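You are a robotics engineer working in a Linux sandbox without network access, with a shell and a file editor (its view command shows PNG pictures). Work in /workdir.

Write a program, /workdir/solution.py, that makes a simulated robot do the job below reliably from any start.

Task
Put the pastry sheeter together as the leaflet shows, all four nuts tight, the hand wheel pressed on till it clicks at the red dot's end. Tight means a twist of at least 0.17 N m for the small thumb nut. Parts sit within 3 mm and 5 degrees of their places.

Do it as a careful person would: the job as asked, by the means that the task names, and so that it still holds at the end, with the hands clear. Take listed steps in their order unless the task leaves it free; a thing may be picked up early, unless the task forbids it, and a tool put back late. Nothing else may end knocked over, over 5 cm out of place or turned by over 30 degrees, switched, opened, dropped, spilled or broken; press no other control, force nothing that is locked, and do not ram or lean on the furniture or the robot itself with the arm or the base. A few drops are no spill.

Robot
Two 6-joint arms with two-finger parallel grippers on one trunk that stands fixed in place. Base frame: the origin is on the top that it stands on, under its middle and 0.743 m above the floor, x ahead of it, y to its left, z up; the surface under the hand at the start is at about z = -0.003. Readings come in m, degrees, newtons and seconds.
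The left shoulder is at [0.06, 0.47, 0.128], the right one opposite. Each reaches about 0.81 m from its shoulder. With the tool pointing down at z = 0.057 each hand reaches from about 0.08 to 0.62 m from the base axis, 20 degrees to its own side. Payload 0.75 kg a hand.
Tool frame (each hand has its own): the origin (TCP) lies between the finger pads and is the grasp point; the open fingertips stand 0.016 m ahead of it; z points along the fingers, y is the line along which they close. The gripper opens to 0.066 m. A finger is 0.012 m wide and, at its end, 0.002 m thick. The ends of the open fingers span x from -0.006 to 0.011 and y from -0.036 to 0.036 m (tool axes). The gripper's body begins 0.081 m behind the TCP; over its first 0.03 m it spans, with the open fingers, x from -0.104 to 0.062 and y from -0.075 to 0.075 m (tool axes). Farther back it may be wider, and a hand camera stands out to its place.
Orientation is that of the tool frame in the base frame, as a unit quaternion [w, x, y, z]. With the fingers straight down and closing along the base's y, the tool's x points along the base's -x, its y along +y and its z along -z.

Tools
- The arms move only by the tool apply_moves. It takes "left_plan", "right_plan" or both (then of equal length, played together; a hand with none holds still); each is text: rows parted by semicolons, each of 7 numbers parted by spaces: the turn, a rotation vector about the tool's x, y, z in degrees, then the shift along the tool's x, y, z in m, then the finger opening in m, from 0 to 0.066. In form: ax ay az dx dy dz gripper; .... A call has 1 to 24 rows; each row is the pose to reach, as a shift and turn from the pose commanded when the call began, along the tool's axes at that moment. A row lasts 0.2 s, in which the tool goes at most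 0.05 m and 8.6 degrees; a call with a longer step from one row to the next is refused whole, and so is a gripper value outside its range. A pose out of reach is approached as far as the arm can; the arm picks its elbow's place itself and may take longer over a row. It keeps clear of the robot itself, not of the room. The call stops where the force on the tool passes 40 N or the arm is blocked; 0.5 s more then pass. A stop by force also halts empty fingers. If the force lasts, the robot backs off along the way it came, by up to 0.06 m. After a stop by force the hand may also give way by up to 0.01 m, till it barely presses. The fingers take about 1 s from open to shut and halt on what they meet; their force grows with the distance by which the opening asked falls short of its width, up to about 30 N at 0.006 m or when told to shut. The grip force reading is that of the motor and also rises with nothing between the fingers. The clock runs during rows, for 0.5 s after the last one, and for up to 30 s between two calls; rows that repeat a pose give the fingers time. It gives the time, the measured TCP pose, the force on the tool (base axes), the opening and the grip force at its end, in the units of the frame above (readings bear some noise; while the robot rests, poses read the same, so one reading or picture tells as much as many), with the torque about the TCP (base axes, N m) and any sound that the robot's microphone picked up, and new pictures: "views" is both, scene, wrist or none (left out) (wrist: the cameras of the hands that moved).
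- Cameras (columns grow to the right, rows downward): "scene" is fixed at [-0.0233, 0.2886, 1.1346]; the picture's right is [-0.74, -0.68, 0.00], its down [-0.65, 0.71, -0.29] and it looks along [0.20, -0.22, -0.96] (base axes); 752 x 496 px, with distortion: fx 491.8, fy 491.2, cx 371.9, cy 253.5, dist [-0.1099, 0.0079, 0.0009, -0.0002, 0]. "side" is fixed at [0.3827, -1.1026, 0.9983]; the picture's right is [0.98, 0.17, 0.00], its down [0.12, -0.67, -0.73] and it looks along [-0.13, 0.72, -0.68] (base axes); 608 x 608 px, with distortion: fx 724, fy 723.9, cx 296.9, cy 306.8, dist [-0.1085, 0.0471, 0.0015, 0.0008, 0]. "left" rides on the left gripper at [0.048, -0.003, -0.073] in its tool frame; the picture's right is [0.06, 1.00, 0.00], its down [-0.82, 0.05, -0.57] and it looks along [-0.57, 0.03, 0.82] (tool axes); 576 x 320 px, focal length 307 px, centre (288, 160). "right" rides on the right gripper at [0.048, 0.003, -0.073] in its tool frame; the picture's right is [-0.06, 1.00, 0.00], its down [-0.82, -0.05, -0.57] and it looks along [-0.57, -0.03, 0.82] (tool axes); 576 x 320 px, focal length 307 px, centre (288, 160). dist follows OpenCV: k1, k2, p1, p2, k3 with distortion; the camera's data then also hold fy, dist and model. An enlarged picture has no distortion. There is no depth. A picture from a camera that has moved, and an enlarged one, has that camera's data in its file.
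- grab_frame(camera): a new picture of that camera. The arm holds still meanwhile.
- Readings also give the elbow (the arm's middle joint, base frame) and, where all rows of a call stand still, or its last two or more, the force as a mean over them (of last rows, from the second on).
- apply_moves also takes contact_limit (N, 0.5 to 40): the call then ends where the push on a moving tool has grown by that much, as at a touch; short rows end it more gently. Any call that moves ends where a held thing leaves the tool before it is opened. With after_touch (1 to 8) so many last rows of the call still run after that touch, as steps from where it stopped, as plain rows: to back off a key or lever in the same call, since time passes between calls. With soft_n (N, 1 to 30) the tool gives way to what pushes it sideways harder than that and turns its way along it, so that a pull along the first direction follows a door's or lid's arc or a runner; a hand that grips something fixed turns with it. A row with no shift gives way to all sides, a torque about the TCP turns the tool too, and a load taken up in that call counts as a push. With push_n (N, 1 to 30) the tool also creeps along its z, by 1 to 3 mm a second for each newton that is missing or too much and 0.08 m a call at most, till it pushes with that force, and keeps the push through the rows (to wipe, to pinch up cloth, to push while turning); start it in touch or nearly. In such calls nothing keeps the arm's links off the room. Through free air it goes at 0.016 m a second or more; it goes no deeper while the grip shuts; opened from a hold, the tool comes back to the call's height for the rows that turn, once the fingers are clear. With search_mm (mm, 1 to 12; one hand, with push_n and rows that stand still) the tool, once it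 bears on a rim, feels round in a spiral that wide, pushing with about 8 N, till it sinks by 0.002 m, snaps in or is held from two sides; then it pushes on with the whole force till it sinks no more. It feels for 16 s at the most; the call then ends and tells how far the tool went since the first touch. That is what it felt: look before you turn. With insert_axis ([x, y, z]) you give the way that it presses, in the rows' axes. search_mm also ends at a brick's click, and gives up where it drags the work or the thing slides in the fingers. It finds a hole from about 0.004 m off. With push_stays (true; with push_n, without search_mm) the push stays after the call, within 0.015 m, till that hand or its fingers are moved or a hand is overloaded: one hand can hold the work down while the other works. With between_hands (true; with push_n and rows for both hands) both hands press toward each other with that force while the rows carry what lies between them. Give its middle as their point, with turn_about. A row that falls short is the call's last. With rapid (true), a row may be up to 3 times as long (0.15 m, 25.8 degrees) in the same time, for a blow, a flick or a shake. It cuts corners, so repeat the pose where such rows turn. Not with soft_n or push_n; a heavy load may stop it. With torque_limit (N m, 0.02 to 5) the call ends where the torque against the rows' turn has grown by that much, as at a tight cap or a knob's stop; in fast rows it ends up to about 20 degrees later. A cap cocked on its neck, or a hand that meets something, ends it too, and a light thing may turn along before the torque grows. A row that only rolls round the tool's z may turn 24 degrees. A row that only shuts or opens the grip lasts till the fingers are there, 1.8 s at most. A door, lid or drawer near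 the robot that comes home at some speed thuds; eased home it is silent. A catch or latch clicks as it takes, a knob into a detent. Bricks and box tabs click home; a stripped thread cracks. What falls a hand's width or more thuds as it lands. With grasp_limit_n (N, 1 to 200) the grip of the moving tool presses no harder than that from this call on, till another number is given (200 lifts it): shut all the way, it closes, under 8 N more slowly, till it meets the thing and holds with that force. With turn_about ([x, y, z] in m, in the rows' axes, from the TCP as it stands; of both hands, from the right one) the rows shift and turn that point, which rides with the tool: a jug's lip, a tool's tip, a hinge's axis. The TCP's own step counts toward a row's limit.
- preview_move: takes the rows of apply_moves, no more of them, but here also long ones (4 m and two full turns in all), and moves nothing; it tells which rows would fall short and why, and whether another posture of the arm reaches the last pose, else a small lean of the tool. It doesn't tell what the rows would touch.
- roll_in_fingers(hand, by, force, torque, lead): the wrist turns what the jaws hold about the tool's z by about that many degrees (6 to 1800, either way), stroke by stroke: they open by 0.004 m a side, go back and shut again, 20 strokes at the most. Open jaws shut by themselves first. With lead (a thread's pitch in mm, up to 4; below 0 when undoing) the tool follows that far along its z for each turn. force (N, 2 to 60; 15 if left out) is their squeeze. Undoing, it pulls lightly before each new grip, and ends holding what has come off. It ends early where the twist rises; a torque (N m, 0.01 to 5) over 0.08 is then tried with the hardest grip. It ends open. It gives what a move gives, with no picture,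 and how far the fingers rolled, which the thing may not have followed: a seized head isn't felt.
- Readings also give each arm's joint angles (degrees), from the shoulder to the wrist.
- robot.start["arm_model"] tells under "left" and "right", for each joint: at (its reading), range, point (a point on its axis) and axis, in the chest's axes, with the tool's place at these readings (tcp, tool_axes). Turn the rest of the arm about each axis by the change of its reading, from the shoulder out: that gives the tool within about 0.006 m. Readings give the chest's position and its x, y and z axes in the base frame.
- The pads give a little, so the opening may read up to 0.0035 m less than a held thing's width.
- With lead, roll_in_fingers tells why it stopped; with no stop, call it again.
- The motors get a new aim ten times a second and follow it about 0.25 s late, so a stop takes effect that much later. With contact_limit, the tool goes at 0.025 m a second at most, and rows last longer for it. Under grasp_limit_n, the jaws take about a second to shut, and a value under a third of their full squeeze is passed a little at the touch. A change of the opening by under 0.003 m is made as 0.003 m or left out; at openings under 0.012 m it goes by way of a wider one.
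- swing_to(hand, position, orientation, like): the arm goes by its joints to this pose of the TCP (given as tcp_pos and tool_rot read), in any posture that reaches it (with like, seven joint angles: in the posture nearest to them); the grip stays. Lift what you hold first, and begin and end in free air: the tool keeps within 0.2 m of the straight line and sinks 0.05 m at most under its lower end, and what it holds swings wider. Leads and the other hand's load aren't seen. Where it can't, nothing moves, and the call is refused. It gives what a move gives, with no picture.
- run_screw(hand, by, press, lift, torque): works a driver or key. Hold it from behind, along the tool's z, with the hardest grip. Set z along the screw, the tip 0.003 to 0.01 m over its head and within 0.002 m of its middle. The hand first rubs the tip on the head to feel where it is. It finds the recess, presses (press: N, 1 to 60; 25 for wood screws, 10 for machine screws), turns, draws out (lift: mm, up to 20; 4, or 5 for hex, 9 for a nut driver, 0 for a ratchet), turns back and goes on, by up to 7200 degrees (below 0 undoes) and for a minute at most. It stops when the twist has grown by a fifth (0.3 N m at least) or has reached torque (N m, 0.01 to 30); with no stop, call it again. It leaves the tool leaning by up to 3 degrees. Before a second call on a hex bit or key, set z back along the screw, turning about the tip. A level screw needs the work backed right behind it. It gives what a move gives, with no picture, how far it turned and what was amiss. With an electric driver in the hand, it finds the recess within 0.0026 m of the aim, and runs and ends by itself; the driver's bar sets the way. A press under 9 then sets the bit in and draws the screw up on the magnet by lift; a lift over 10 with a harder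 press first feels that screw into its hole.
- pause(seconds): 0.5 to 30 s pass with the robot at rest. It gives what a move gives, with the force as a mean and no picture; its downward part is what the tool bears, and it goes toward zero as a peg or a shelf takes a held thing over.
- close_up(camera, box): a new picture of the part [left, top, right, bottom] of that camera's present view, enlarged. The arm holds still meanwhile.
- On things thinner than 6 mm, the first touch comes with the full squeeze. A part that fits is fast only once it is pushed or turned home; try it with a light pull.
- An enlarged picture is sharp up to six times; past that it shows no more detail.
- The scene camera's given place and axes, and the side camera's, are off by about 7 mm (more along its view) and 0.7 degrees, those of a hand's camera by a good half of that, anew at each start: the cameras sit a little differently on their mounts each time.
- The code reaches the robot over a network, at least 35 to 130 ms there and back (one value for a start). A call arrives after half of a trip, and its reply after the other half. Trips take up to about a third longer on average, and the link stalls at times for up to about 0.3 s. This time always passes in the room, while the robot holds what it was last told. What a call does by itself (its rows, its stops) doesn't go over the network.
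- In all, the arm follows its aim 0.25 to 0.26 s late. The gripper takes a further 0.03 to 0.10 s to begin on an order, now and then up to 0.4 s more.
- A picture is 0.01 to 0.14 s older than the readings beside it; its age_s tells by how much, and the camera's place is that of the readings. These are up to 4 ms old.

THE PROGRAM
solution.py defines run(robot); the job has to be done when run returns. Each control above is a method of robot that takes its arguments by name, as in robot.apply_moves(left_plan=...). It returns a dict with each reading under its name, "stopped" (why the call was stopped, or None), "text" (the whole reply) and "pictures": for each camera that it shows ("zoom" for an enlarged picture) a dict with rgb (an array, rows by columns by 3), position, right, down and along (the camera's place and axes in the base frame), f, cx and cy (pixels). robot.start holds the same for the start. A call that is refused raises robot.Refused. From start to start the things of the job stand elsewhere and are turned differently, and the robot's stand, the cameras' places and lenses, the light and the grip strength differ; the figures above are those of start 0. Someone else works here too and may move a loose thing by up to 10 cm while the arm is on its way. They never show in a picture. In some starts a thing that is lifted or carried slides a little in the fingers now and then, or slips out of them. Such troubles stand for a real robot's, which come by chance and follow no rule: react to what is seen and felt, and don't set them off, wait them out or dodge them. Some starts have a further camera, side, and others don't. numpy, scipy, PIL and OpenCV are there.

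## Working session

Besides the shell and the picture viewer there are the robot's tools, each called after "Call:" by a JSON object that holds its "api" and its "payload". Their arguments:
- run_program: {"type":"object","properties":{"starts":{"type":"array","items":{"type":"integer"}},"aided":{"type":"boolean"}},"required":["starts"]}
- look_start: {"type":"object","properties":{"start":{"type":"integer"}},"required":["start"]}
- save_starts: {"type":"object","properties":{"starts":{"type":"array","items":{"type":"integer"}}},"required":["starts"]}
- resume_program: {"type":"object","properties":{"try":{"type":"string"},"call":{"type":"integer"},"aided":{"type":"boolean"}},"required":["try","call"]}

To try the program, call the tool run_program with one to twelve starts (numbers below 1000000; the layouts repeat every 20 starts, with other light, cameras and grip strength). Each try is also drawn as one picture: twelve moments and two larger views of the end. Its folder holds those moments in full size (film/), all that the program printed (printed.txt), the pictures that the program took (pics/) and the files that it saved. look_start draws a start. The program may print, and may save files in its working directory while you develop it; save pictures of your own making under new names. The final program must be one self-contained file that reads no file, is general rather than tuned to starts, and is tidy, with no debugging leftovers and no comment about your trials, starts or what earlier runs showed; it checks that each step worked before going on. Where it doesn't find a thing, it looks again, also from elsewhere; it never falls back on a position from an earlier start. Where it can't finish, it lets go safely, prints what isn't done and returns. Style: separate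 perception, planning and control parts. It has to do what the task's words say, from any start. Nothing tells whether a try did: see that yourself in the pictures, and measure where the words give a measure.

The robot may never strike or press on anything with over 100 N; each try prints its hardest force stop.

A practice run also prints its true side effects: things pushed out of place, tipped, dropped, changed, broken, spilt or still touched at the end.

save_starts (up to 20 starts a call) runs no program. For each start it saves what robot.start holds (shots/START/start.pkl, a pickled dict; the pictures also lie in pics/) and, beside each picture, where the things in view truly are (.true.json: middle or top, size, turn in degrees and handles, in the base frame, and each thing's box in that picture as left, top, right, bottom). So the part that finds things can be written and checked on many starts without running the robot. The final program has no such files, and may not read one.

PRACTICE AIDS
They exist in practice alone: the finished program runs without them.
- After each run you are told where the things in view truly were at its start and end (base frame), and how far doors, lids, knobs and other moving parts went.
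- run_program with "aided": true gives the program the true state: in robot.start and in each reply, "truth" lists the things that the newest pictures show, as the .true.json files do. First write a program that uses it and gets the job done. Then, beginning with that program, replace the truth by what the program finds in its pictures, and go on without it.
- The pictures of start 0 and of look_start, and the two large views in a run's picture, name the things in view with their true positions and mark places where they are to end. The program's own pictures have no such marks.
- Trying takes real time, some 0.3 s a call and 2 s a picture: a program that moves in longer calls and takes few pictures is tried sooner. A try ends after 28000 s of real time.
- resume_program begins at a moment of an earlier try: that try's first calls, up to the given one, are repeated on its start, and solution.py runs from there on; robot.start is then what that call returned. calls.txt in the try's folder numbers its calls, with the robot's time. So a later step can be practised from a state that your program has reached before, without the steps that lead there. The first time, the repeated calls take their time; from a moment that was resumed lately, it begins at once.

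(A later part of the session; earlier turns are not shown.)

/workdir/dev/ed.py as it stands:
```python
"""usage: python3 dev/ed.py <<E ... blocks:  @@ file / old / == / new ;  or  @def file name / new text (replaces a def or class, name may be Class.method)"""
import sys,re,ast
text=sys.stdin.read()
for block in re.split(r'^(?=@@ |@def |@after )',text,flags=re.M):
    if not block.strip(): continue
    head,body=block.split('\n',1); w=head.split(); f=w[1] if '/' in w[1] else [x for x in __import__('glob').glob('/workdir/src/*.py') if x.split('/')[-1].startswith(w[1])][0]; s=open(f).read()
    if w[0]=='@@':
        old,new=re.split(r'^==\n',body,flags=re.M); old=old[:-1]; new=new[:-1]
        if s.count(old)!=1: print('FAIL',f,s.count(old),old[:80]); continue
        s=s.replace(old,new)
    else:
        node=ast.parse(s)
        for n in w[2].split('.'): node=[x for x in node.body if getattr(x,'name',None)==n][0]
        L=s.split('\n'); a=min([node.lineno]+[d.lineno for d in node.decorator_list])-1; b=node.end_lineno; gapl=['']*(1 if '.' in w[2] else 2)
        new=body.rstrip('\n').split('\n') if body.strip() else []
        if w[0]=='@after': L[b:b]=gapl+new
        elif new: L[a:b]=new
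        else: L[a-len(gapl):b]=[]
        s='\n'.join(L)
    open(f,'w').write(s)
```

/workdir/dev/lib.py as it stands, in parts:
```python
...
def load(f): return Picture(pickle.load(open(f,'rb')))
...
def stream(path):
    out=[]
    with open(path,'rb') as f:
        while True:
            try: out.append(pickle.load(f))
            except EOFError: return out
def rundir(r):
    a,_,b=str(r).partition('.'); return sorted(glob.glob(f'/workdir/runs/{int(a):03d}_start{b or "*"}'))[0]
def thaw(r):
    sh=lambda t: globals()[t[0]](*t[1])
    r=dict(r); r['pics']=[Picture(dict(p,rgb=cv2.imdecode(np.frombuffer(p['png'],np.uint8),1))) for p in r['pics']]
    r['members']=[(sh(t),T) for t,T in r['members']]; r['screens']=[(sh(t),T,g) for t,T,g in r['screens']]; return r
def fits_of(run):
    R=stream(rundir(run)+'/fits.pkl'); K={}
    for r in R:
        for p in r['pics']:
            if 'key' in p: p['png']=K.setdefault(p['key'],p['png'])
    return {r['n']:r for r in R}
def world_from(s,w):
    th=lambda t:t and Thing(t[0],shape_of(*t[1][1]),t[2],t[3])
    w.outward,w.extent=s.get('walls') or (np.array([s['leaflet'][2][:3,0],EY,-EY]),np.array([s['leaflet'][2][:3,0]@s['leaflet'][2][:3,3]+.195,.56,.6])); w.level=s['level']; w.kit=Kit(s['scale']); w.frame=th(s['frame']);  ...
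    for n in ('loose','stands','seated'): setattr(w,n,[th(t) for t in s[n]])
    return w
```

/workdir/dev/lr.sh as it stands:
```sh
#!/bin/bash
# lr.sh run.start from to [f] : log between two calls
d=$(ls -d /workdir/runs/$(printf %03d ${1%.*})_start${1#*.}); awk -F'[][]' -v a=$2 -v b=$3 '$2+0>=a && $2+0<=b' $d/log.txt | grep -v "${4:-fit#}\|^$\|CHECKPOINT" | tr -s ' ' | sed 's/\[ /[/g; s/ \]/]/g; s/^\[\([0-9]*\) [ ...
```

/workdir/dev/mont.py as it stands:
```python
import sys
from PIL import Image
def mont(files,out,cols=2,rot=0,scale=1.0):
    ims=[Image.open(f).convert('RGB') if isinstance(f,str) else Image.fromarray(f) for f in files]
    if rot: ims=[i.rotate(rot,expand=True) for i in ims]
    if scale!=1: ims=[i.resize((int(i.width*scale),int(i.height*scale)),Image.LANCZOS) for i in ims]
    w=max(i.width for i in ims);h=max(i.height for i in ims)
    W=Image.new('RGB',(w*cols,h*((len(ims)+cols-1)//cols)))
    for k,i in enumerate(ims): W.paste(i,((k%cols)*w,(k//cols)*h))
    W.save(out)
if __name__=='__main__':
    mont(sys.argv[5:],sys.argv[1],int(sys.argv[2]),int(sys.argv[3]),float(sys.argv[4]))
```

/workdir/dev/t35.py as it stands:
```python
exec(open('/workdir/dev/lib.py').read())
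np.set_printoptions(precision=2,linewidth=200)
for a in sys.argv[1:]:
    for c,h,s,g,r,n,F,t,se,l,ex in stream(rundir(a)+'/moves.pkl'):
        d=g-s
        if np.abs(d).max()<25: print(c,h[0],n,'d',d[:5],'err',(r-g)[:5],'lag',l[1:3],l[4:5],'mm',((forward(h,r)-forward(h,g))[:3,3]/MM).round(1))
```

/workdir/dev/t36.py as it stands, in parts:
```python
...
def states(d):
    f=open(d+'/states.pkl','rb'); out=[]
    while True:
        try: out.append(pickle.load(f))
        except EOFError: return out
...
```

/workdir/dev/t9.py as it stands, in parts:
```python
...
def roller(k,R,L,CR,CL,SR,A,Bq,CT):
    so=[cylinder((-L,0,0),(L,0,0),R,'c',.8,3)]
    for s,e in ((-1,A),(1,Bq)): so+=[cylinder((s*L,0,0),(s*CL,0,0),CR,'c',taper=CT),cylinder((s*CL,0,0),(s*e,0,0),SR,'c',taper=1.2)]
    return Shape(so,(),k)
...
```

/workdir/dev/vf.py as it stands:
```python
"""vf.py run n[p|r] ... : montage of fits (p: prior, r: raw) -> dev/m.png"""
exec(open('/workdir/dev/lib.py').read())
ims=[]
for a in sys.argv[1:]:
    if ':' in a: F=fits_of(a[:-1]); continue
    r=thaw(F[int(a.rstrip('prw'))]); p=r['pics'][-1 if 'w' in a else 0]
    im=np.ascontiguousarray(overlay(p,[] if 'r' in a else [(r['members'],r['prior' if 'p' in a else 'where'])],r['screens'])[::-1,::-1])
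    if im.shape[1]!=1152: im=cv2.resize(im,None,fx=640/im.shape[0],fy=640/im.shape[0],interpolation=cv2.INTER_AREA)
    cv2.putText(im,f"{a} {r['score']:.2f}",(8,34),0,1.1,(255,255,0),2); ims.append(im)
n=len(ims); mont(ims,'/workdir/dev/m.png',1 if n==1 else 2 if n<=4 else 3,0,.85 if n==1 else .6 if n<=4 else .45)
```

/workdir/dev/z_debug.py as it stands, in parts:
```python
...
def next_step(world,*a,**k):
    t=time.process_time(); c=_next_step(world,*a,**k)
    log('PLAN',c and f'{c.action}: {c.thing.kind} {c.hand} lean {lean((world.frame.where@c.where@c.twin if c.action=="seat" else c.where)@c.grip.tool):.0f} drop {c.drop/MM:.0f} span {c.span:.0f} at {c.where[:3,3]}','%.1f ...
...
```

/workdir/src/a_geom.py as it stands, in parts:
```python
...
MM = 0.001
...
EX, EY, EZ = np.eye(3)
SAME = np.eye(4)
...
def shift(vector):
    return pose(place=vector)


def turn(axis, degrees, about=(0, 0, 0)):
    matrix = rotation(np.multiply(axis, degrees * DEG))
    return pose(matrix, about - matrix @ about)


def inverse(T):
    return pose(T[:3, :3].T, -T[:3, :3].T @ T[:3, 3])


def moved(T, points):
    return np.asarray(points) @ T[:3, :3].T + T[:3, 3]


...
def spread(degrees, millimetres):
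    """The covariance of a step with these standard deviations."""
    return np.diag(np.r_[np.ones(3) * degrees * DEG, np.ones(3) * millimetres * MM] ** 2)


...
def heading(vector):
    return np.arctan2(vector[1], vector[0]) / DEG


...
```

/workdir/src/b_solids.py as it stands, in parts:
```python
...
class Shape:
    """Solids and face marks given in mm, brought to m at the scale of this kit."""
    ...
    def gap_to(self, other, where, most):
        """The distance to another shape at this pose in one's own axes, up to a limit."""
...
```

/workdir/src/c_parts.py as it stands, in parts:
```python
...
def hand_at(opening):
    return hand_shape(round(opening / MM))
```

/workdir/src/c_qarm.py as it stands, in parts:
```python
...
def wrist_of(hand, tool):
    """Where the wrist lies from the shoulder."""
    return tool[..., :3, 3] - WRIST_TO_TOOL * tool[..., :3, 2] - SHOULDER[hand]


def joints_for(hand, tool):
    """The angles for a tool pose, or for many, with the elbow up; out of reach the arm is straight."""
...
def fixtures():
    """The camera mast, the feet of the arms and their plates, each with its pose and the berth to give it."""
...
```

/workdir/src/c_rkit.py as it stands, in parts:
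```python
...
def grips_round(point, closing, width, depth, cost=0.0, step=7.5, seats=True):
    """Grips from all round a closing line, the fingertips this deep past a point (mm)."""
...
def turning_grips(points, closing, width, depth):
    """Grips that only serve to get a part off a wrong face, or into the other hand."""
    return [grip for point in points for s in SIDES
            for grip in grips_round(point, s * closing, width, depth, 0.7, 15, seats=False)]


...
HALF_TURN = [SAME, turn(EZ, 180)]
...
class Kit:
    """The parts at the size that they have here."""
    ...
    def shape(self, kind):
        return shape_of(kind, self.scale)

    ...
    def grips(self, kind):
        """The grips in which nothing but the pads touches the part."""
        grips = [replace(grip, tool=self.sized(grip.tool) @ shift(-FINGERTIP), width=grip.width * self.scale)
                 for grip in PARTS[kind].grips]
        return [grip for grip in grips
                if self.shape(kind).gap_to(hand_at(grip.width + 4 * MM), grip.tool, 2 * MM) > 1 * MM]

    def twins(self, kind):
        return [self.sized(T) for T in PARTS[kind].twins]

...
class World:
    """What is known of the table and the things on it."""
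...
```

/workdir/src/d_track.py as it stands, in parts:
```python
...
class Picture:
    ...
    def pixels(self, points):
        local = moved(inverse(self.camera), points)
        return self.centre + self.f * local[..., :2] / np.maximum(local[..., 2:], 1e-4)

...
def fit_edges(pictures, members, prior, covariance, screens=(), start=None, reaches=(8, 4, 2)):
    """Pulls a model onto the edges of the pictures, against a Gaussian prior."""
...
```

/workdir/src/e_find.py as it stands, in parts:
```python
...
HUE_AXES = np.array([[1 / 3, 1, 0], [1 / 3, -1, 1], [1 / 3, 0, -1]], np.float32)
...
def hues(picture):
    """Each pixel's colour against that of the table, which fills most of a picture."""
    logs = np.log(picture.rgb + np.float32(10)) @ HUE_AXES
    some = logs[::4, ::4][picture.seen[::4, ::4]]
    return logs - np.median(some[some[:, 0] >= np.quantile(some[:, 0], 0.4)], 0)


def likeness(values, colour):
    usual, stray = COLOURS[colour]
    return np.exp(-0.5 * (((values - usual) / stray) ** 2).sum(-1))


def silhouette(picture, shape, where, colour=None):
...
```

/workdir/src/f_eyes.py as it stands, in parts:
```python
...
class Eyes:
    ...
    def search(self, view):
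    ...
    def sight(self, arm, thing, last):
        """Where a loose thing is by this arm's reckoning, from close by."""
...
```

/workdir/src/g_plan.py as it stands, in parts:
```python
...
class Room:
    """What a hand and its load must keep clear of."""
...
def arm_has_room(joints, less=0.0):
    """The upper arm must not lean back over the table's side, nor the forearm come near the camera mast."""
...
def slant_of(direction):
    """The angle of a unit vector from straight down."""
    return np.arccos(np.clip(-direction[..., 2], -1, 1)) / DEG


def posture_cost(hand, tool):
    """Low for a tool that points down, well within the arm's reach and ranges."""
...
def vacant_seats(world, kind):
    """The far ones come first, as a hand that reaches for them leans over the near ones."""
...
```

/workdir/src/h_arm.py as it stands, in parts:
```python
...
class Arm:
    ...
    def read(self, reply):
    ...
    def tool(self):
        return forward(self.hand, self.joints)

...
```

```bash
cd /workdir && sed -n 72,100p dev/lib.py; cat > dev/t40.py <<'E'
exec(open('/workdir/dev/lib.py').read())
for d in sorted(glob.glob('runs/04[34]_*')+glob.glob('runs/05[14]_*')):
    log=open(d+'/log.txt').read(); m=re.search(r'fit#(\d+) white roller.*\n.*fit#(\d+) steel roller.*\n.*IDENT',log)
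    if not m: continue
    F={};P={}
    for r in stream(d+'/fits.pkl'):
        for p in r['pics']:
            if p['png']: P[p['key']]=p['png']
            else: p['png']=P[p['key']]
        if r['n'] in (int(m[1]),int(m[2])): F[r['n']]=thaw(r); k=r['members'][0][0][1][1]
        if r['n']>=int(m[2]): break
    kit=Kit(k); out=[]
    for r in F.values():
        p=r['pics'][0]; sh=r['members'][0][0]; where=r['where']
        mask=np.zeros(p.rgb.shape[:2],np.uint8); cv2.fillConvexPoly(mask,cv2.convexHull(p.pixels(moved(where,sh.corners[0])).astype(np.int32)),1); mask=mask>0
        for s,T,g in r['screens'][:2]: mask&=silhouette(p,s,T)==0
        v=(np.log(p.rgb+10.)@HUE_AXES)[mask]
        sc=r['screens']+[(kit.shape('white roller'),where,-2*MM)]
        e=np.array([[fit_edges([p],[(kit.shape(end),SAME)],where@T,spread(.2,.3),sc,reaches=(3,2)).score for end in('long end','short end')] for T in HALF_TURN])@(1,-1)
        out.append((np.median(v,0),v[:,0].std(),e))
    print(d[5:],'w-s',out[0][0]-out[1][0],np.array([o[1] for o in out]),out[0][2],out[1][2])
E
python3 dev/t40.py
```

```text
def stream(path):
    out=[]
    with open(path,'rb') as f:
        while True:
            try: out.append(pickle.load(f))
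            except EOFError: return out
def rundir(r):
    a,_,b=str(r).partition('.'); return sorted(glob.glob(f'/workdir/runs/{int(a):03d}_start{b or "*"}'))[0]
def thaw(r):
    sh=lambda t: globals()[t[0]](*t[1])
    r=dict(r); r['pics']=[Picture(dict(p,rgb=cv2.imdecode(np.frombuffer(p['png'],np.uint8),1))) for p in r['pics']]
    r['members']=[(sh(t),T) for t,T in r['members']]; r['screens']=[(sh(t),T,g) for t,T,g in r['screens']]; return r
def fits_of(run):
    R=stream(rundir(run)+'/fits.pkl'); K={}
    for r in R:
        for p in r['pics']:
            if 'key' in p: p['png']=K.setdefault(p['key'],p['png'])
    return {r['n']:r for r in R}
def world_from(s,w):
    th=lambda t:t and Thing(t[0],shape_of(*t[1][1]),t[2],t[3])
    w.outward,w.extent=s.get('walls') or (np.array([s['leaflet'][2][:3,0],EY,-EY]),np.array([s['leaflet'][2][:3,0]@s['leaflet'][2][:3,3]+.195,.56,.6])); w.level=s['level']; w.kit=Kit(s['scale']); w.frame=th(s['frame']); w.leaflet=th(s['leaflet'])
    for n in ('loose','stands','seated'): setattr(w,n,[th(t) for t in s[n]])
    return w
044_start28 w-s [ 0.41 -0.01 -0.01] [0.23 0.12] [ 0.03 -0.44] [0.23 0.  ]
044_start29 w-s [ 0.32 -0.01  0.03] [0.16 0.2 ] [ 0.   -0.18] [0.37 0.  ]
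044_start30 w-s [ 0.37 -0.04  0.04] [0.22 0.17] [ 0.   -0.31] [0.36 0.  ]
044_start31 w-s [ 0.53 -0.02  0.03] [0.31 0.17] [-0.44 -0.44] [ 0.23 -0.34]
044_start32 w-s [ 0.36 -0.01  0.04] [0.33 0.11] [ 0.   -0.32] [0.01 0.  ]
044_start33 w-s [ 0.37 -0.02  0.05] [0.26 0.14] [ 0.07 -0.54] [ 0.24 -0.2 ]
044_start34 w-s [ 0.44 -0.01  0.05] [0.3  0.26] [0. 0.] [ 0.33 -0.22]
044_start35 w-s [ 0.49 -0.03  0.03] [0.26 0.15] [ 0.   -0.08] [ 0.25 -0.07]
051_start36 w-s [0.26 0.01 0.04] [0.29 0.28] [-0.07 -0.12] [-0.05 -0.16]
051_start37 w-s [ 0.32 -0.03  0.03] [0.24 0.25] [-0.04 -0.15] [ 0.22 -0.37]
051_start38 w-s [0.36 0.01 0.04] [0.24 0.3 ] [-0.12 -0.06] [ 0.05 -0.1 ]
051_start39 w-s [ 0.37 -0.06  0.01] [0.22 0.11] [-0.31 -0.29] [ 0.13 -0.22]
051_start40 w-s [ 0.43 -0.01  0.02] [0.24 0.19] [-0.08 -0.32] [ 0.12 -0.36]
051_start41 w-s [ 0.36 -0.02  0.03] [0.24 0.17] [ 0.04 -0.27] [0.31 0.  ]
051_start42 w-s [ 0.38 -0.01  0.04] [0.28 0.19] [-0.22 -0.39] [ 0.31 -0.37]
051_start43 w-s [ 0.36 -0.01  0.04] [0.26 0.27] [-0.11 -0.16] [ 0.13 -0.12]
051_start44 w-s [ 0.53 -0.02  0.04] [0.28 0.25] [-0.18 -0.37] [-0.03 -0.39]
051_start45 w-s [ 0.35 -0.04  0.04] [0.17 0.13] [-0.1  -0.02] [ 0.02 -0.12]
054_start46 w-s [ 0.32 -0.    0.04] [0.23 0.28] [-0.11 -0.26] [ 0.28 -0.18]
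054_start47 w-s [ 0.42 -0.01  0.03] [0.37 0.2 ] [-0.19 -0.33] [ 0.29 -0.38]
054_start48 w-s [ 0.36 -0.04  0.03] [0.22 0.12] [-0.26 -0.52] [-0.12 -0.4 ]
054_start49 w-s [ 0.38 -0.01  0.04] [0.28 0.22] [ 0.   -0.05] [0.36 0.  ]
054_start50 w-s [ 0.34 -0.01  0.04] [0.18 0.1 ] [-0.24 -0.18] [0.26 0.  ]
054_start51 w-s [ 0.55 -0.02  0.03] [0.24 0.2 ] [-0.21 -0.43] [-0.04 -0.27]
054_start52 w-s [ 0.5  -0.02  0.03] [0.3  0.19] [-0.47 -0.5 ] [0.3 0. ]
054_start53 w-s [-0.38  0.09  0.06] [0.17 0.18] [-0.45  0.  ] [-0.49 -0.31]
054_start54 w-s [-0.34 -0.01 -0.03] [0.27 0.22] [-0.08  0.2 ] [-0.21 -0.13]
054_start55 w-s [ 0.51 -0.02  0.04] [0.26 0.17] [ 0.   -0.23] [ 0.29 -0.08]
054_start60 w-s [ 0.56 -0.01  0.03] [0.28 0.19] [-0.25 -0.37] [ 0.1  -0.37]
```

```bash
cd /workdir && cat > dev/t41.py <<'E'
exec(open('/workdir/dev/lib.py').read())
for d in sorted(glob.glob('runs/044_*')+glob.glob('runs/05[14]_*')):
    log=open(d+'/log.txt').read(); m=re.search(r'PLAN pick up: steel roller(.*?)PICKED steel.*?PLAN seat: steel.*?WATCH(.*?)SEATED',log,re.S)
    if not m: continue
    F=fits_of(d[5:8]+'.'+d[14:]); out=[]
    for ns in (re.findall(r'fit#(\d+) steel',m[1])[:4],re.findall(r'frame.*\n.*fit#(\d+) steel',m[2])[:3]):
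        es=[]
        for n in ns:
            kit=Kit(F[int(n)]['members'][0][0][1][1]); r=thaw(F[int(n)]); p=r['pics'][0]; where=r['where']
            sc=r['screens']+[(kit.shape('white roller'),where,-2*MM)]
            es.append(np.array([[fit_edges([p],[(kit.shape(end),SAME)],where@T,spread(.2,.3),sc,reaches=(3,2)).score for end in('long end','short end')] for T in HALF_TURN])@(1,-1))
        out.append(' '.join(f'{a*100:.0f}/{b*100:.0f}' for a,b in es))
    print(d[14:],out[0],' | ',out[1])
E
python3 dev/t41.py
```

```text
28 38/0 34/0 27/0 47/0  |  0/-17 0/-24 26/0
30 32/0 42/0 35/0 38/0  |  0/-48 0/-38 40/5
31 33/0 27/0 10/0 0/0  |  0/0 -15/0 38/0
32 0/-42 0/-37 0/-45 0/-24  |  0/0 0/0 24/0
33 0/-23 0/-27 0/-33 0/-21  |  0/-43 0/-36 0/-36
34 0/-27 0/-43 0/-34 0/0  |  -10/0 -5/0 76/20
35 0/-28 0/-17 0/-7 0/-11  |  35/0 44/0 -24/-21
36 0/-16 0/-8 0/-20 0/-20  |  0/0 -10/0 39/0
37 22/0 18/0 16/0 27/0  |  0/-31 0/-40 25/0
38 0/-42 0/-30 0/-28 0/-18  |  33/0 32/0 0/-22
39 0/-25 0/-22 0/-12 0/-2  |  0/-36 0/-25 31/0
41 0/-36 0/-46 0/-38 0/-46  |  0/0 0/0 43/1
42 26/0 32/0 26/0 1/0  |  0/-49 0/-54 17/-32
43 0/-20 0/-16 0/-25 0/-18  |  12/0 16/0 0/-21
44 37/0 34/0 37/0 25/0  |  26/0 26/0 0/16
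45 0/-30 0/-29 0/-18 0/-26  |  -11/-51 -17/-48 36/0
46 0/-27 0/-24 0/-37 0/-24  |  0/0 0/0 52/0
47 28/0 24/0 5/0 -5/0  |  20/-56 16/-52 42/0
49 42/0 39/0 25/0 -13/0  |  0/0 0/0 48/0
50 38/0 41/0 25/0 49/0  |  0/-41 0/-34 39/8
53 -22/0 -29/0 0/-50 0/-38  |  -17/0 -39/0 15/0
55 0/-18 0/-23 0/-17 0/0  |  37/-16 45/-11 0/-17
60 28/0 24/0 0/0 0/0  |  0/0 0/0 0/-4
```

```bash
cd /workdir && python3 dev/ed.py <<'E'
@def e_find colour_agreement
def main_shade(picture, shades, shape, where, screens):
    """What the picture shows where the shape has its main colour; nothing if that is out of sight."""
    mask = cv2.erode(silhouette(picture, shape, where, shape.colours[0]), None) > 0
    for screen, T, _ in screens:
        mask &= silhouette(picture, screen, T) == 0
    return np.median(shades[mask], 0).tolist() if mask.sum() >= 20 else []


def colour_agreement(picture, shades, shape, where, screens=()):
    """From 0 to 1: has the picture the shape's main colour where the shape stands?"""
    shade = main_shade(picture, shades, shape, where, screens)
    return float(likeness(np.array(shade), shape.colours[0]) ** 0.12) if shade else 0.0
@@ f_eyes
                thing.where, thing.doubt = correction @ thing.where, 2.0
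==
                thing.where, thing.doubt = correction @ thing.where, 2.0
            if things[1].kind == "steel roller" and not tell_rollers_apart(wide, *things[:2], screens):
                continue
@after f_eyes certainty
def tell_rollers_apart(picture, white, steel, screens):
    """Gives the white roller the place of the brighter one; tells whether the difference is plain."""
    shades = [main_shade(picture, hues(picture), white.shape, roller.where, screens) for roller in (white, steel)]
    contrast = shades[0][0] - shades[1][0] if all(shades) else 0
    if contrast < 0:
        white.where, steel.where = steel.where, white.where
    return abs(contrast) > 0.1
E
grep -n "IDENT brass" runs/054_start48/log.txt | head -3 | cut -c1-100; dev/lr.sh 54.48 290 480 | cut -c1-90 | awk 'NR<32'; dev/lr.sh 54.48 314 330 xxx | cut -c1-80 | head -24
```

```text
108:[139 226s]  IDENT brass bearing [ 388. -282.] face 0 [ 393. -281.] T[-6.3  1.1  0.6  0.3]
114:[142 230s]  IDENT brass bearing [ 181. -526.] face 0 [ 182. -524.] T[-2.1  5.4  0.6  0.2]
344:[323 614s]  IDENT brass bearing [ 178. -530.] face 0 [ 177. -531.] T[-2.   5.6  0.6 -0.1]
291 z=107 err [-.1 -0 .3 -.1 -.4 -1.5] F [0 1 0] slip [-.7 -.3 -1.4] T[-1.3 0 -.8 -.3]
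294 z=90 err [-.1 .2 .1 -.5 -.4 -.6] F [0 -1 1] slip [-.7 -.3 -1.4] T[-1 0 -1.2 -.1]
297 z=75 err [-.1 .2 .1 -.4 0 -.8] F [0 -1 0] slip [-.7 -.2 -1.4] T[-1.1 -.4 -.9 -.1]
301 SEATED brass bearing [-0 -.1 -.2 -.1 -.1 -.1] s=.19 ok=1 T[-1.4 -.4 -.7 0]
302 PLAN pick up: brass bearing right lean 30 drop 0 span 0 at [.18 -.52 -0] 1.4s
314 > apply_moves stopped in row 5 (right hand): the held thing left the tool; the command
314 SETBACK the brass bearing has slipped out of the fingers
323 IDENT brass bearing [178 -530] face 0 [177 -531] T[-2 5.6 .6 -.1]
323 PLAN None 1.3s
336 GONE blue block
336 GONE blue block
336 GONE nut
339 IDENT blue block [14 -86] face 0 [24 -85] T[-6 .5 -.4 -.1]
342 IDENT blue block [130 -158] face 0 [138 -156] T[-5.3 -.9 -.4 .1]
348 IDENT nut [405 -350] face 0 [410 -349] T[-69.1 124.4 .6 -1.3]
369 IDENT brass bearing [513 -263] NO
398 PLAN None .0s
404 IDENT brass bearing [178 -530] face 0 [177 -531] T[-2.1 5.5 .6 -.1]
404 PLAN None 1.5s
417 GONE nut
417 GONE blue block
420 IDENT blue block [14 -86] face 0 [23 -85] T[-5.7 .2 -.4 -.1]
423 IDENT nut [465 -380] face 0 [470 -374] T[-133.2 135.5 .6 -1.3]
445 IDENT brass bearing [514 -264] NO
474 PLAN None .0s
474 SETBACK no brass bearing could be brought to its place
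475 END ['1 x brass bearing not fitted', '1 x steel roller not fitted', '2 x blue block no
314 > apply_moves stopped in row 5 (right hand): the held thing left the tool; t
314 SETBACK the brass bearing has slipped out of the fingers
323 fit#286 brass bearing s=.67/.70 n=340 st=1.8 [-.3 .21 .09 -.81 1.69 -2.55]
323 fit#287 brass bearing s=.25/.18 n=257 st=.5 [-.4 -.36 .03 -.11 .27 -.08]
323 fit#288 brass bearing s=.24/.22 n=293 st=.7 [.38 -.45 .1 -.39 .71 .37]
323 fit#289 brass bearing s=.61/.50 n=267 st=2.0 [-.33 -.23 -.1 -.99 -2.06 2.77]
323 fit#290 brass bearing s=.67/.70 n=340 st=1.8 [-.3 .21 -.2 -.22 1.5 -2.55]
323 IDENT brass bearing [178 -530] face 0 [177 -531] T[-2 5.6 .6 -.1]
323 PLAN None 1.3s
```

```bash
cd /workdir && cat > dev/t42.py <<'E'
exec(open('/workdir/dev/lib.py').read())
st=stream(rundir('54.48')+'/states.pkl')[-1][2]; w=world_from(st['world'],World())
t=[t for t in w.loose if t.kind=='brass bearing'][0]; seat=vacant_seats(w,t.kind)[0]; W=t.where.copy(); print(w.extent)
def tr(label):
    t0=time.time(); s=next_step(w,[(t,t.where)],seat)
    print(label,s and (s.action,round(float(slant_of(s.tool(w)[:3,2]))),joints_for(s.hand,s.tool(w)).round()),round(time.time()-t0,1))
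t.where=shift((-.005,-.007,0))@W@turn(EZ,2); tr('as is')
w.extent[2]+=.1; tr('no wall'); w.extent[2]-=.1
E
python3 dev/t42.py; sed -n 84,96p src/c_qarm.py; python3 - <<'E'
import json,glob,numpy as np
P=[]
for f in glob.glob('/workdir/shots/*/pics/000_*.true.json'):
    for t in json.load(open(f))['things']: 
        if 'centre' in t: P.append((round(float(np.hypot(t['centre'][0]-.06,abs(t['centre'][1])-.47)),3),round(t['centre'][1],2),t['name']))
P=sorted(set(P)); print(P[:8]); print(sorted(P,key=lambda p:p[1])[:8])
E
```

```text
[0.72 0.56 0.58]
as is None 1.7
no wall None 1.5
    uprights += [cylinder((60, s * 470, 0), (60, s * 470, height), radius, "black", pitch=15)
                 for s in SIDES for height, radius in ((30, 105), (165, 74))]
    plates = [box((-160, 168), (s * 358, s * 582), (-15, 8), "black", pitch=20) for s in SIDES]
    return (Shape(uprights), SAME, 6 * MM), (Shape(plates), SAME, 0.0)


def arm_shape(hand, joints, radius=48):
    """The upper arm and the forearm, roughly."""
    places = [T[:3, 3] / MM for T in link_poses(hand, joints)]
    return Shape([cylinder(places[a], places[b] + 40 * unit(places[b] - places[a]), radius, "black", pitch=30)
                  for a, b in ((1, 2), (2, 4))])


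[(0.131, -0.34, 'clamp bar'), (0.139, -0.52, 'brass bearing'), (0.153, -0.32, 'blue gap block'), (0.157, -0.31, 'blue gap block'), (0.163, -0.35, 'small thumb nut'), (0.171, -0.43, 'brass bearing'), (0.176, -0.29, 'clamp bar'), (0.18, -0.4, 'brass bearing')]
[(0.286, -0.56, 'blue gap block'), (0.212, -0.53, 'blue gap block'), (0.139, -0.52, 'brass bearing'), (0.316, -0.52, 'clamp bar'), (0.274, -0.48, 'blue gap block'), (0.213, -0.47, 'blue gap block'), (0.373, -0.47, 'black bearing'), (0.424, -0.47, 'clamp bar')]
```

```bash
cd /workdir; grep -c "tell_rollers_apart" src/f_eyes.py; cat >> dev/t42.py <<'E'
room=Room(w,but=t,caution=0); room.extent=room.extent+.1
print(heading(t.where[:3,0]))
for g in w.kit.grips(t.kind):
  for tw in w.kit.twins(t.kind):
    T=t.where@tw@g.tool
    if slant_of(T[:3,2])<50 and (not g.seats or round(float(slant_of(T[:3,2])))%15==0):
        j=joints_for('right',T); gs=[round(hand_at(g.width+.007).gap_to(s,inverse(T)@W_,.05)*1000) for s,W_,b in fixtures()]
        print(int(g.seats),T[:3,2],j.round(),round(float(posture_cost('right',T)),1),int(arm_has_room(j)),round(float(np.linalg.norm(wrist_of('right',T))),3),gs)
E
python3 dev/t42.py | sort -u | cut -c1-130
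```

```text
2
0 [ 0.  0. -1.] [ -25.  -30.  162.    0.   48. -149.] 0.1 1 0.152 [-30, -7]
0 [ 0.  0. -1.] [ -29.  -26.  160.    0.   47. -152.] 0.0 1 0.164 [-29, -7]
0 [ 0.  0. -1.] [-26. -29. 162.   0.  48.  30.] 0.1 1 0.155 [-3, -7]
0 [ 0.  0. -1.] [-30. -25. 159.   0.  46.  27.] 0.0 1 0.167 [8, -7]
0 [ 0.14 -0.22 -0.97] [  -5.  -42.  169.  -17.   45. -117.] inf 1 0.115 [-34, -8]
0 [ 0.14 -0.22 -0.97] [ -13.  -38.  168.  -16.   40. -125.] inf 1 0.123 [-30, -6]
0 [ 0.14 -0.22 -0.97] [ -7. -42. 169. -16.  44.  60.] inf 1 0.118 [-27, -8]
0 [ 0.14 -0.22 -0.97] [-15. -37. 167. -16.  40.  53.] inf 1 0.127 [-16, -6]
0 [ 0.28 -0.42 -0.87] [ 15. -42. 174. -42.  46. 101.] inf 1 0.091 [-42, -7]
0 [ 0.28 -0.42 -0.87] [ 19. -41. 174. -42.  47. -76.] inf 0 0.089 [-46, -7]
0 [ 0.28 -0.42 -0.87] [ 30. -43. 174. -38.  53. 111.] inf 0 0.089 [-49, -9]
0 [ 0.28 -0.42 -0.87] [ 33. -42. 175. -38.  54. -65.] inf 0 0.087 [-50, -9]
0 [ 0.39 -0.59 -0.71] [ 53. -23. 177. -52.  58. 151.] inf 0 0.074 [-50, -7]
0 [ 0.39 -0.59 -0.71] [ 56. -20. 177. -51.  57. -25.] inf 0 0.074 [-50, -11]
0 [ 0.39 -0.59 -0.71] [ 65. -20. 176. -43.  61. 156.] inf 0 0.081 [-51, -9]
0 [ 0.39 -0.59 -0.71] [ 67. -18. 176. -43.  60. -21.] inf 0 0.081 [-54, -11]
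0 [-0.14  0.22 -0.97] [ -35.  -17.  155.    7.   56. -163.] 0.5 1 0.191 [-27, -8]
0 [-0.14  0.22 -0.97] [ -37.  -14.  152.    6.   56. -164.] 0.7 1 0.205 [-17, -6]
0 [-0.14  0.22 -0.97] [-35. -16. 154.   7.  56.  17.] 0.2 1 0.194 [2, -8]
0 [-0.14  0.22 -0.97] [-37. -13. 151.   6.  56.  15.] 0.2 1 0.208 [15, -6]
0 [-0.28  0.42 -0.87] [ -40.   -3.  147.    9.   66. -169.] inf 1 0.229 [-4, -9]
0 [-0.28  0.42 -0.87] [ -41.   -1.  144.    8.   67. -170.] inf 1 0.244 [9, -5]
0 [-0.28  0.42 -0.87] [-40.  -2. 146.   9.  65.  11.] 0.7 1 0.232 [6, -9]
0 [-0.28  0.42 -0.87] [-41.   0. 143.   8.  66.  10.] 0.7 1 0.247 [18, -5]
0 [-0.39  0.59 -0.71] [ -42.    9.  140.   10.   75. -173.] inf 1 0.264 [7, -9]
0 [-0.39  0.59 -0.71] [ -43.   11.  136.   10.   77. -173.] inf 1 0.28 [19, -5]
0 [-0.39  0.59 -0.71] [-43.  11. 139.  10.  75.   7.] 1.7 1 0.267 [7, -9]
0 [-0.39  0.59 -0.71] [-43.  12. 136.   9.  76.   7.] 1.7 1 0.283 [19, -5]
1 [ 0.  0. -1.] [-27. -28. 160.   0.  48. -60.] 0.0 1 0.162 [-13, -3]
1 [ 0.  0. -1.] [-28. -29. 161.   0.  48. 118.] 0.0 1 0.16 [-16, -3]
1 [ 0.22  0.14 -0.97] [-51. -32. 164.  20.  48. -98.] 0.4 1 0.144 [-28, -3]
1 [ 0.22  0.14 -0.97] [-53. -31. 164.  20.  48.  80.] 0.4 1 0.143 [-30, -3]
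1 [ 0.42  0.28 -0.87] [ -76.  -23.  165.   35.   55. -134.] inf 1 0.139 [-32, -4]
1 [ 0.42  0.28 -0.87] [-78. -22. 165.  35.  55.  44.] inf 1 0.139 [-32, -4]
1 [ 0.59  0.39 -0.71] [ -93.   -7.  163.   40.   62. -158.] 1.8 1 0.147 [-32, -4]
1 [ 0.59  0.39 -0.71] [-94.  -6. 163.  40.  61.  21.] 1.8 1 0.149 [-32, -5]
1 [-0.22 -0.14 -0.97] [-10. -18. 155. -13.  55. -35.] 0.2 1 0.188 [4, -2]
1 [-0.22 -0.14 -0.97] [-11. -19. 156. -13.  55. 144.] 0.2 1 0.186 [1, -2]
1 [-0.42 -0.28 -0.87] [ -0.  -5. 149. -18.  63. -22.] 0.7 1 0.217 [7, -1]
1 [-0.42 -0.28 -0.87] [ -1.  -7. 150. -18.  63. 158.] 0.8 1 0.215 [6, -1]
1 [-0.59 -0.39 -0.71] [  5.   7. 144. -21.  72. 166.] 2.3 1 0.245 [9, -2]
1 [-0.59 -0.39 -0.71] [  5.   8. 143. -21.  72. -14.] 1.7 1 0.247 [10, -2]
123.46941035412236
[0.72 0.56 0.58]
as is None 1.7
no wall None 1.5
```

```bash
cd /workdir && python3 dev/ed.py <<'E'
@@ c_qarm
(Shape(plates), SAME, 0.0)
==
(Shape(plates), SAME, 2.5 * MM)
@@ c_rkit
    grips = grips_round((0, 0, height / 2), EX, 19, depth) + turning_grips([(8, 0, height / 2)], EY, 34.1, 5)
==
    grips = (grips_round((0, 0, height / 2), EX, 19, depth) + turning_grips([(8, 0, height / 2)], EY, 34.1, 5)
             + grips_round((0, 0, height / 2), EX, 19, depth - 6, 3, 15, seats=False))
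@@ c_rkit
                + turning_grips([(0, 26, 5)], EZ, 10, 4), also
==
                + turning_grips([(0, 26, 5)], EZ, 10, 4) + grips_round((0, 22, 5), EX, 18, 2, 3, 15, seats=False),
                also
E
sed -i 's/^room=Room(w,but=t,caution=0).*/sys.exit()/' dev/t42.py; python3 dev/t42.py;  dev/lr.sh 54.49 1715 1900 | cut -c1-150 | head -40; grep "force" runs/054_start49/log.txt | cut -c1-330
```

```text
[0.72 0.56 0.58]
as is ('pick up', 30, array([  0.,  -6., 148., -18.,  65., -22.])) 1.0
no wall ('pick up', 30, array([  0.,  -6., 148., -18.,  65., -22.])) 0.8
1722 PICKED wheel w=11.7/13.1 off [1.3 -.2 0 -.5 -0 1.1]
1722 PLAN take over: wheel left lean 45 drop 0 span 0 at [.25 .11 .13] 11.1s
1739 SETBACK the fingers did not close on the wheel as they should
1741 PLAN take over: wheel left lean 45 drop 0 span 0 at [.33 -.09 .13] 11.0s
1761 PICKED wheel w=15.8/13.1 off [-.1 -.2 -.4 .5 .4 .5]
1761 PLAN seat: wheel left lean 30 drop 3 span 0 at [.13 0 .05] 9.1s
1762 > apply_moves stopped in row 4 (right hand): the force on the tool passed its limit at 58 N (the readings are from after the stop) (hand on the o
1762 SETBACK the arm was stopped on its way
1764 > apply_moves stopped in row 5 (left hand): the force on the tool passed its limit at 51 N (the readings are from after the stop) (hand on the ot
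1764 SETBACK the arm was stopped on its way
1766 > apply_moves stopped in row 5 (left hand): the force on the tool passed its limit at 47 N (the readings are from after the stop) (hand on the ot
1766 SETBACK the arm was stopped on its way
1768 SETBACK the wheel has slipped out of the fingers
1804 IDENT wheel [254 -409] NO
1810 IDENT wheel [216 -413] NO
1831 IDENT wheel [353 -123] NO
1837 IDENT wheel [381 -146] NO
1856 IDENT wheel [-57 -97] NO
1868 IDENT wheel [202 -446] NO
1883 PLAN None .0s
[1762 3317s]    > apply_moves stopped in row 4 (right hand): the force on the tool passed its limit at 58 N (the readings are from after the stop) (hand on the other arm); the commanded pose is now the measured one
[1764 3321s]    > apply_moves stopped in row 5 (left hand): the force on the tool passed its limit at 51 N (the readings are from after the stop) (hand on the other arm); the commanded pose is now the measured one
[1766 3324s]    > apply_moves stopped in row 5 (left hand): the force on the tool passed its limit at 47 N (the readings are from after the stop) (hand on the other arm); the commanded pose is now the measured one
```

View /workdir/runs/054_start49/film.png

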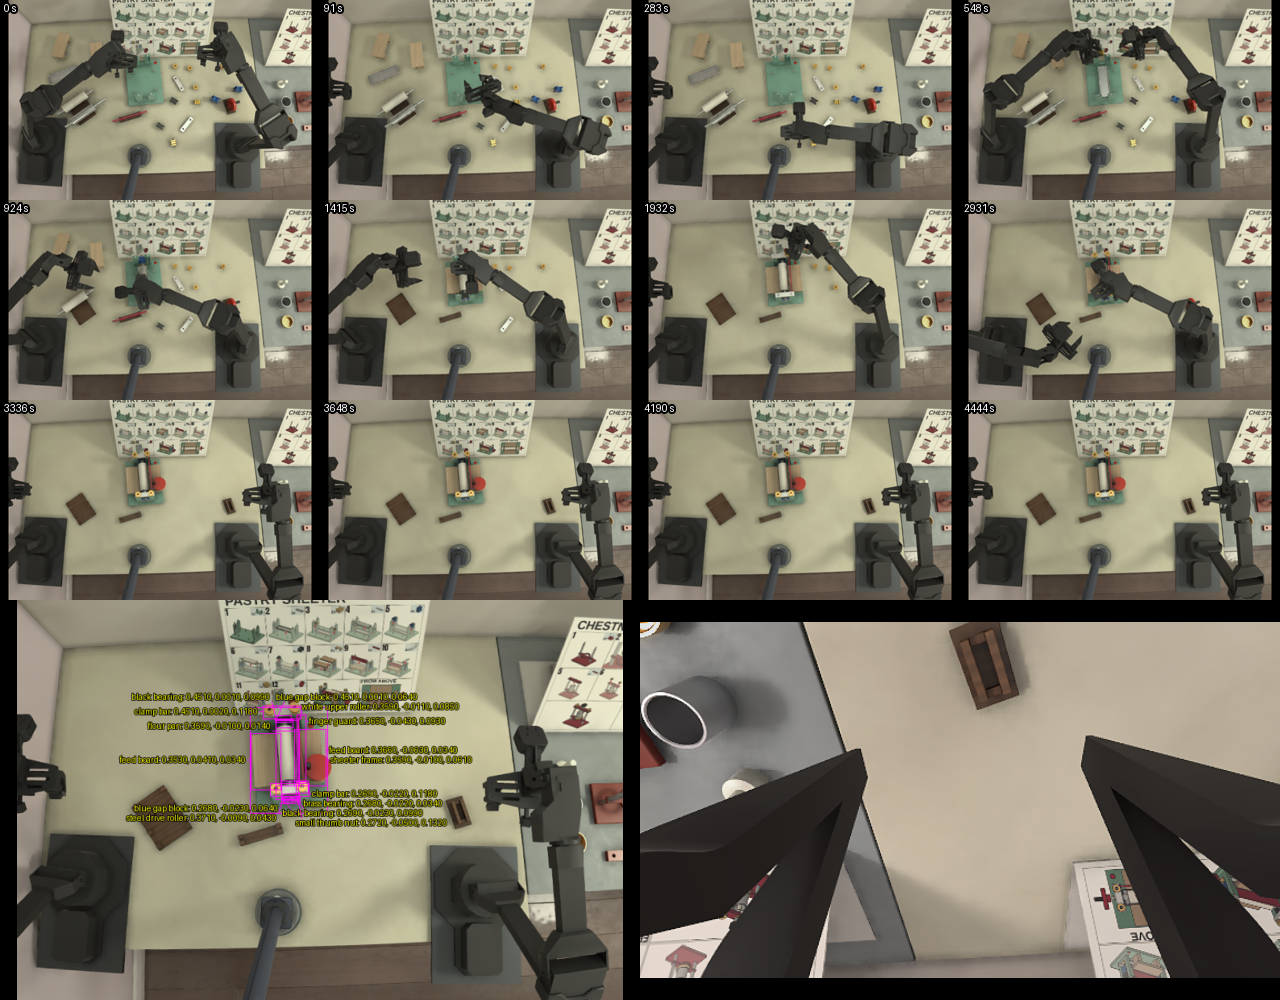

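```bash
cd /workdir; dev/lr.sh 54.49 1722 1768 xxx | cut -c1-90 | grep fit; python3 dev/t35.py 54.49 | awk '$1>1722 && $1<1768' | cut -c1-20,150-200 | tail -8
```

```text
1722 fit#1339 wheel s=.67/.84 n=99 st=1.2 [-.28 -1.39 -.21 .26 .71 -.79]
1724 fit#1340 wheel s=.66/.83 n=99 st=1.0 [-.36 -1.14 -.12 .21 .05 -.68]
1727 fit#1341 wheel s=.58/.42 n=114 st=1.0 [.7 .79 .28 -.15 -1.07 -2.41]
1729 fit#1342 wheel s=.59/.43 n=111 st=1.1 [1.03 1.13 .18 -.19 -.5 -2.09]
1731 fit#1343 wheel s=.54/.55 n=99 st=1.0 [.18 -.52 .61 -.65 1.04 2.26]
1733 fit#1344 wheel s=.56/.48 n=98 st=.9 [.73 .87 .06 -.35 -1.06 -1.89]
1735 fit#1345 wheel s=.55/.37 n=93 st=2.5 [-.58 -3.58 2.68 2.7 -1.89 -.33]
1737 fit#1346 wheel s=.54/.37 n=91 st=2.7 [-1.24 -3.78 2.69 2.85 -2.21 .05]
1744 fit#1347 wheel s=.62/.77 n=97 st=.9 [-.43 -.89 -.09 -.04 .04 -.67]
1747 fit#1348 wheel s=.59/.46 n=114 st=2.2 [-2.08 -2.15 .72 -1.07 -4 -1.59]
1749 fit#1349 wheel s=.58/.43 n=110 st=2.6 [-3.04 -2.41 .43 -1.06 -4.38 -2.6]
1751 fit#1350 wheel s=.59/.49 n=108 st=2.1 [-2.18 -1.98 .71 -1.11 -4.03 -.4]
1753 fit#1351 wheel s=.57/.51 n=99 st=1.3 [-.19 -1.58 .78 -1.36 -2.49 -.21]
1755 fit#1352 wheel s=.60/.57 n=89 st=1.2 [-.6 -.54 .44 -.77 -2.92 1.69]
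1757 fit#1353 wheel s=.56/.54 n=91 st=1.3 [-.4 -.4 .63 -.6 -2.99 2]
1761 fit#1354 wheel s=.05/.02 n=87 st=.9 [-.04 .05 .35 .53 -.62 -.54]
1734 l 3 d [ 2.62  2
1736 l 1 d [-2.12 -0
1748 l 2 d [-0.35 -0
1750 l 1 d [-0.4   0
1752 l 4 d [ 1.56  2
1754 l 3 d [ 1.44  1
1756 l 1 d [-0.07  0
1760 r 6 d [-3.79 -4
```

```bash
cd /workdir && python3 dev/vf.py 54.49: 1340 1346 1353 1354; grep -n "def hand_shape" -B22 -A22 src/c_parts.py | sed -n 18,70p
```

```text
142-                       "black", 0.01, pitch)
143-            for piece, pitch in ((sections[:2], 2), (sections[1:], 5)) for s in SIDES]
144-
145-
146-@functools.lru_cache(maxsize=None)
147:def hand_shape(opening):
148-    body = [((-22, 22), (-76, 76), (-92, -73)), ((22, 62), (-11, 11), (-110, -74)),
149-            ((-118, -40), (-22, 22), (-140, -92)), ((-40, 22), (-40, 40), (-110, -81)),
150-            ((-40, 36), (-42, 42), (-230, -110))]
151-    return Shape(finger_solids(opening, 2.8) + [box(*spans, "black", 0.01, 8) for spans in body])
152-
153-
154-@functools.lru_cache(maxsize=None)
155-def finger_shape(opening):
156-    return Shape(finger_solids(opening))
157-
158-
159-def hand_at(opening):
160-    return hand_shape(round(opening / MM))
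161-
162-
```

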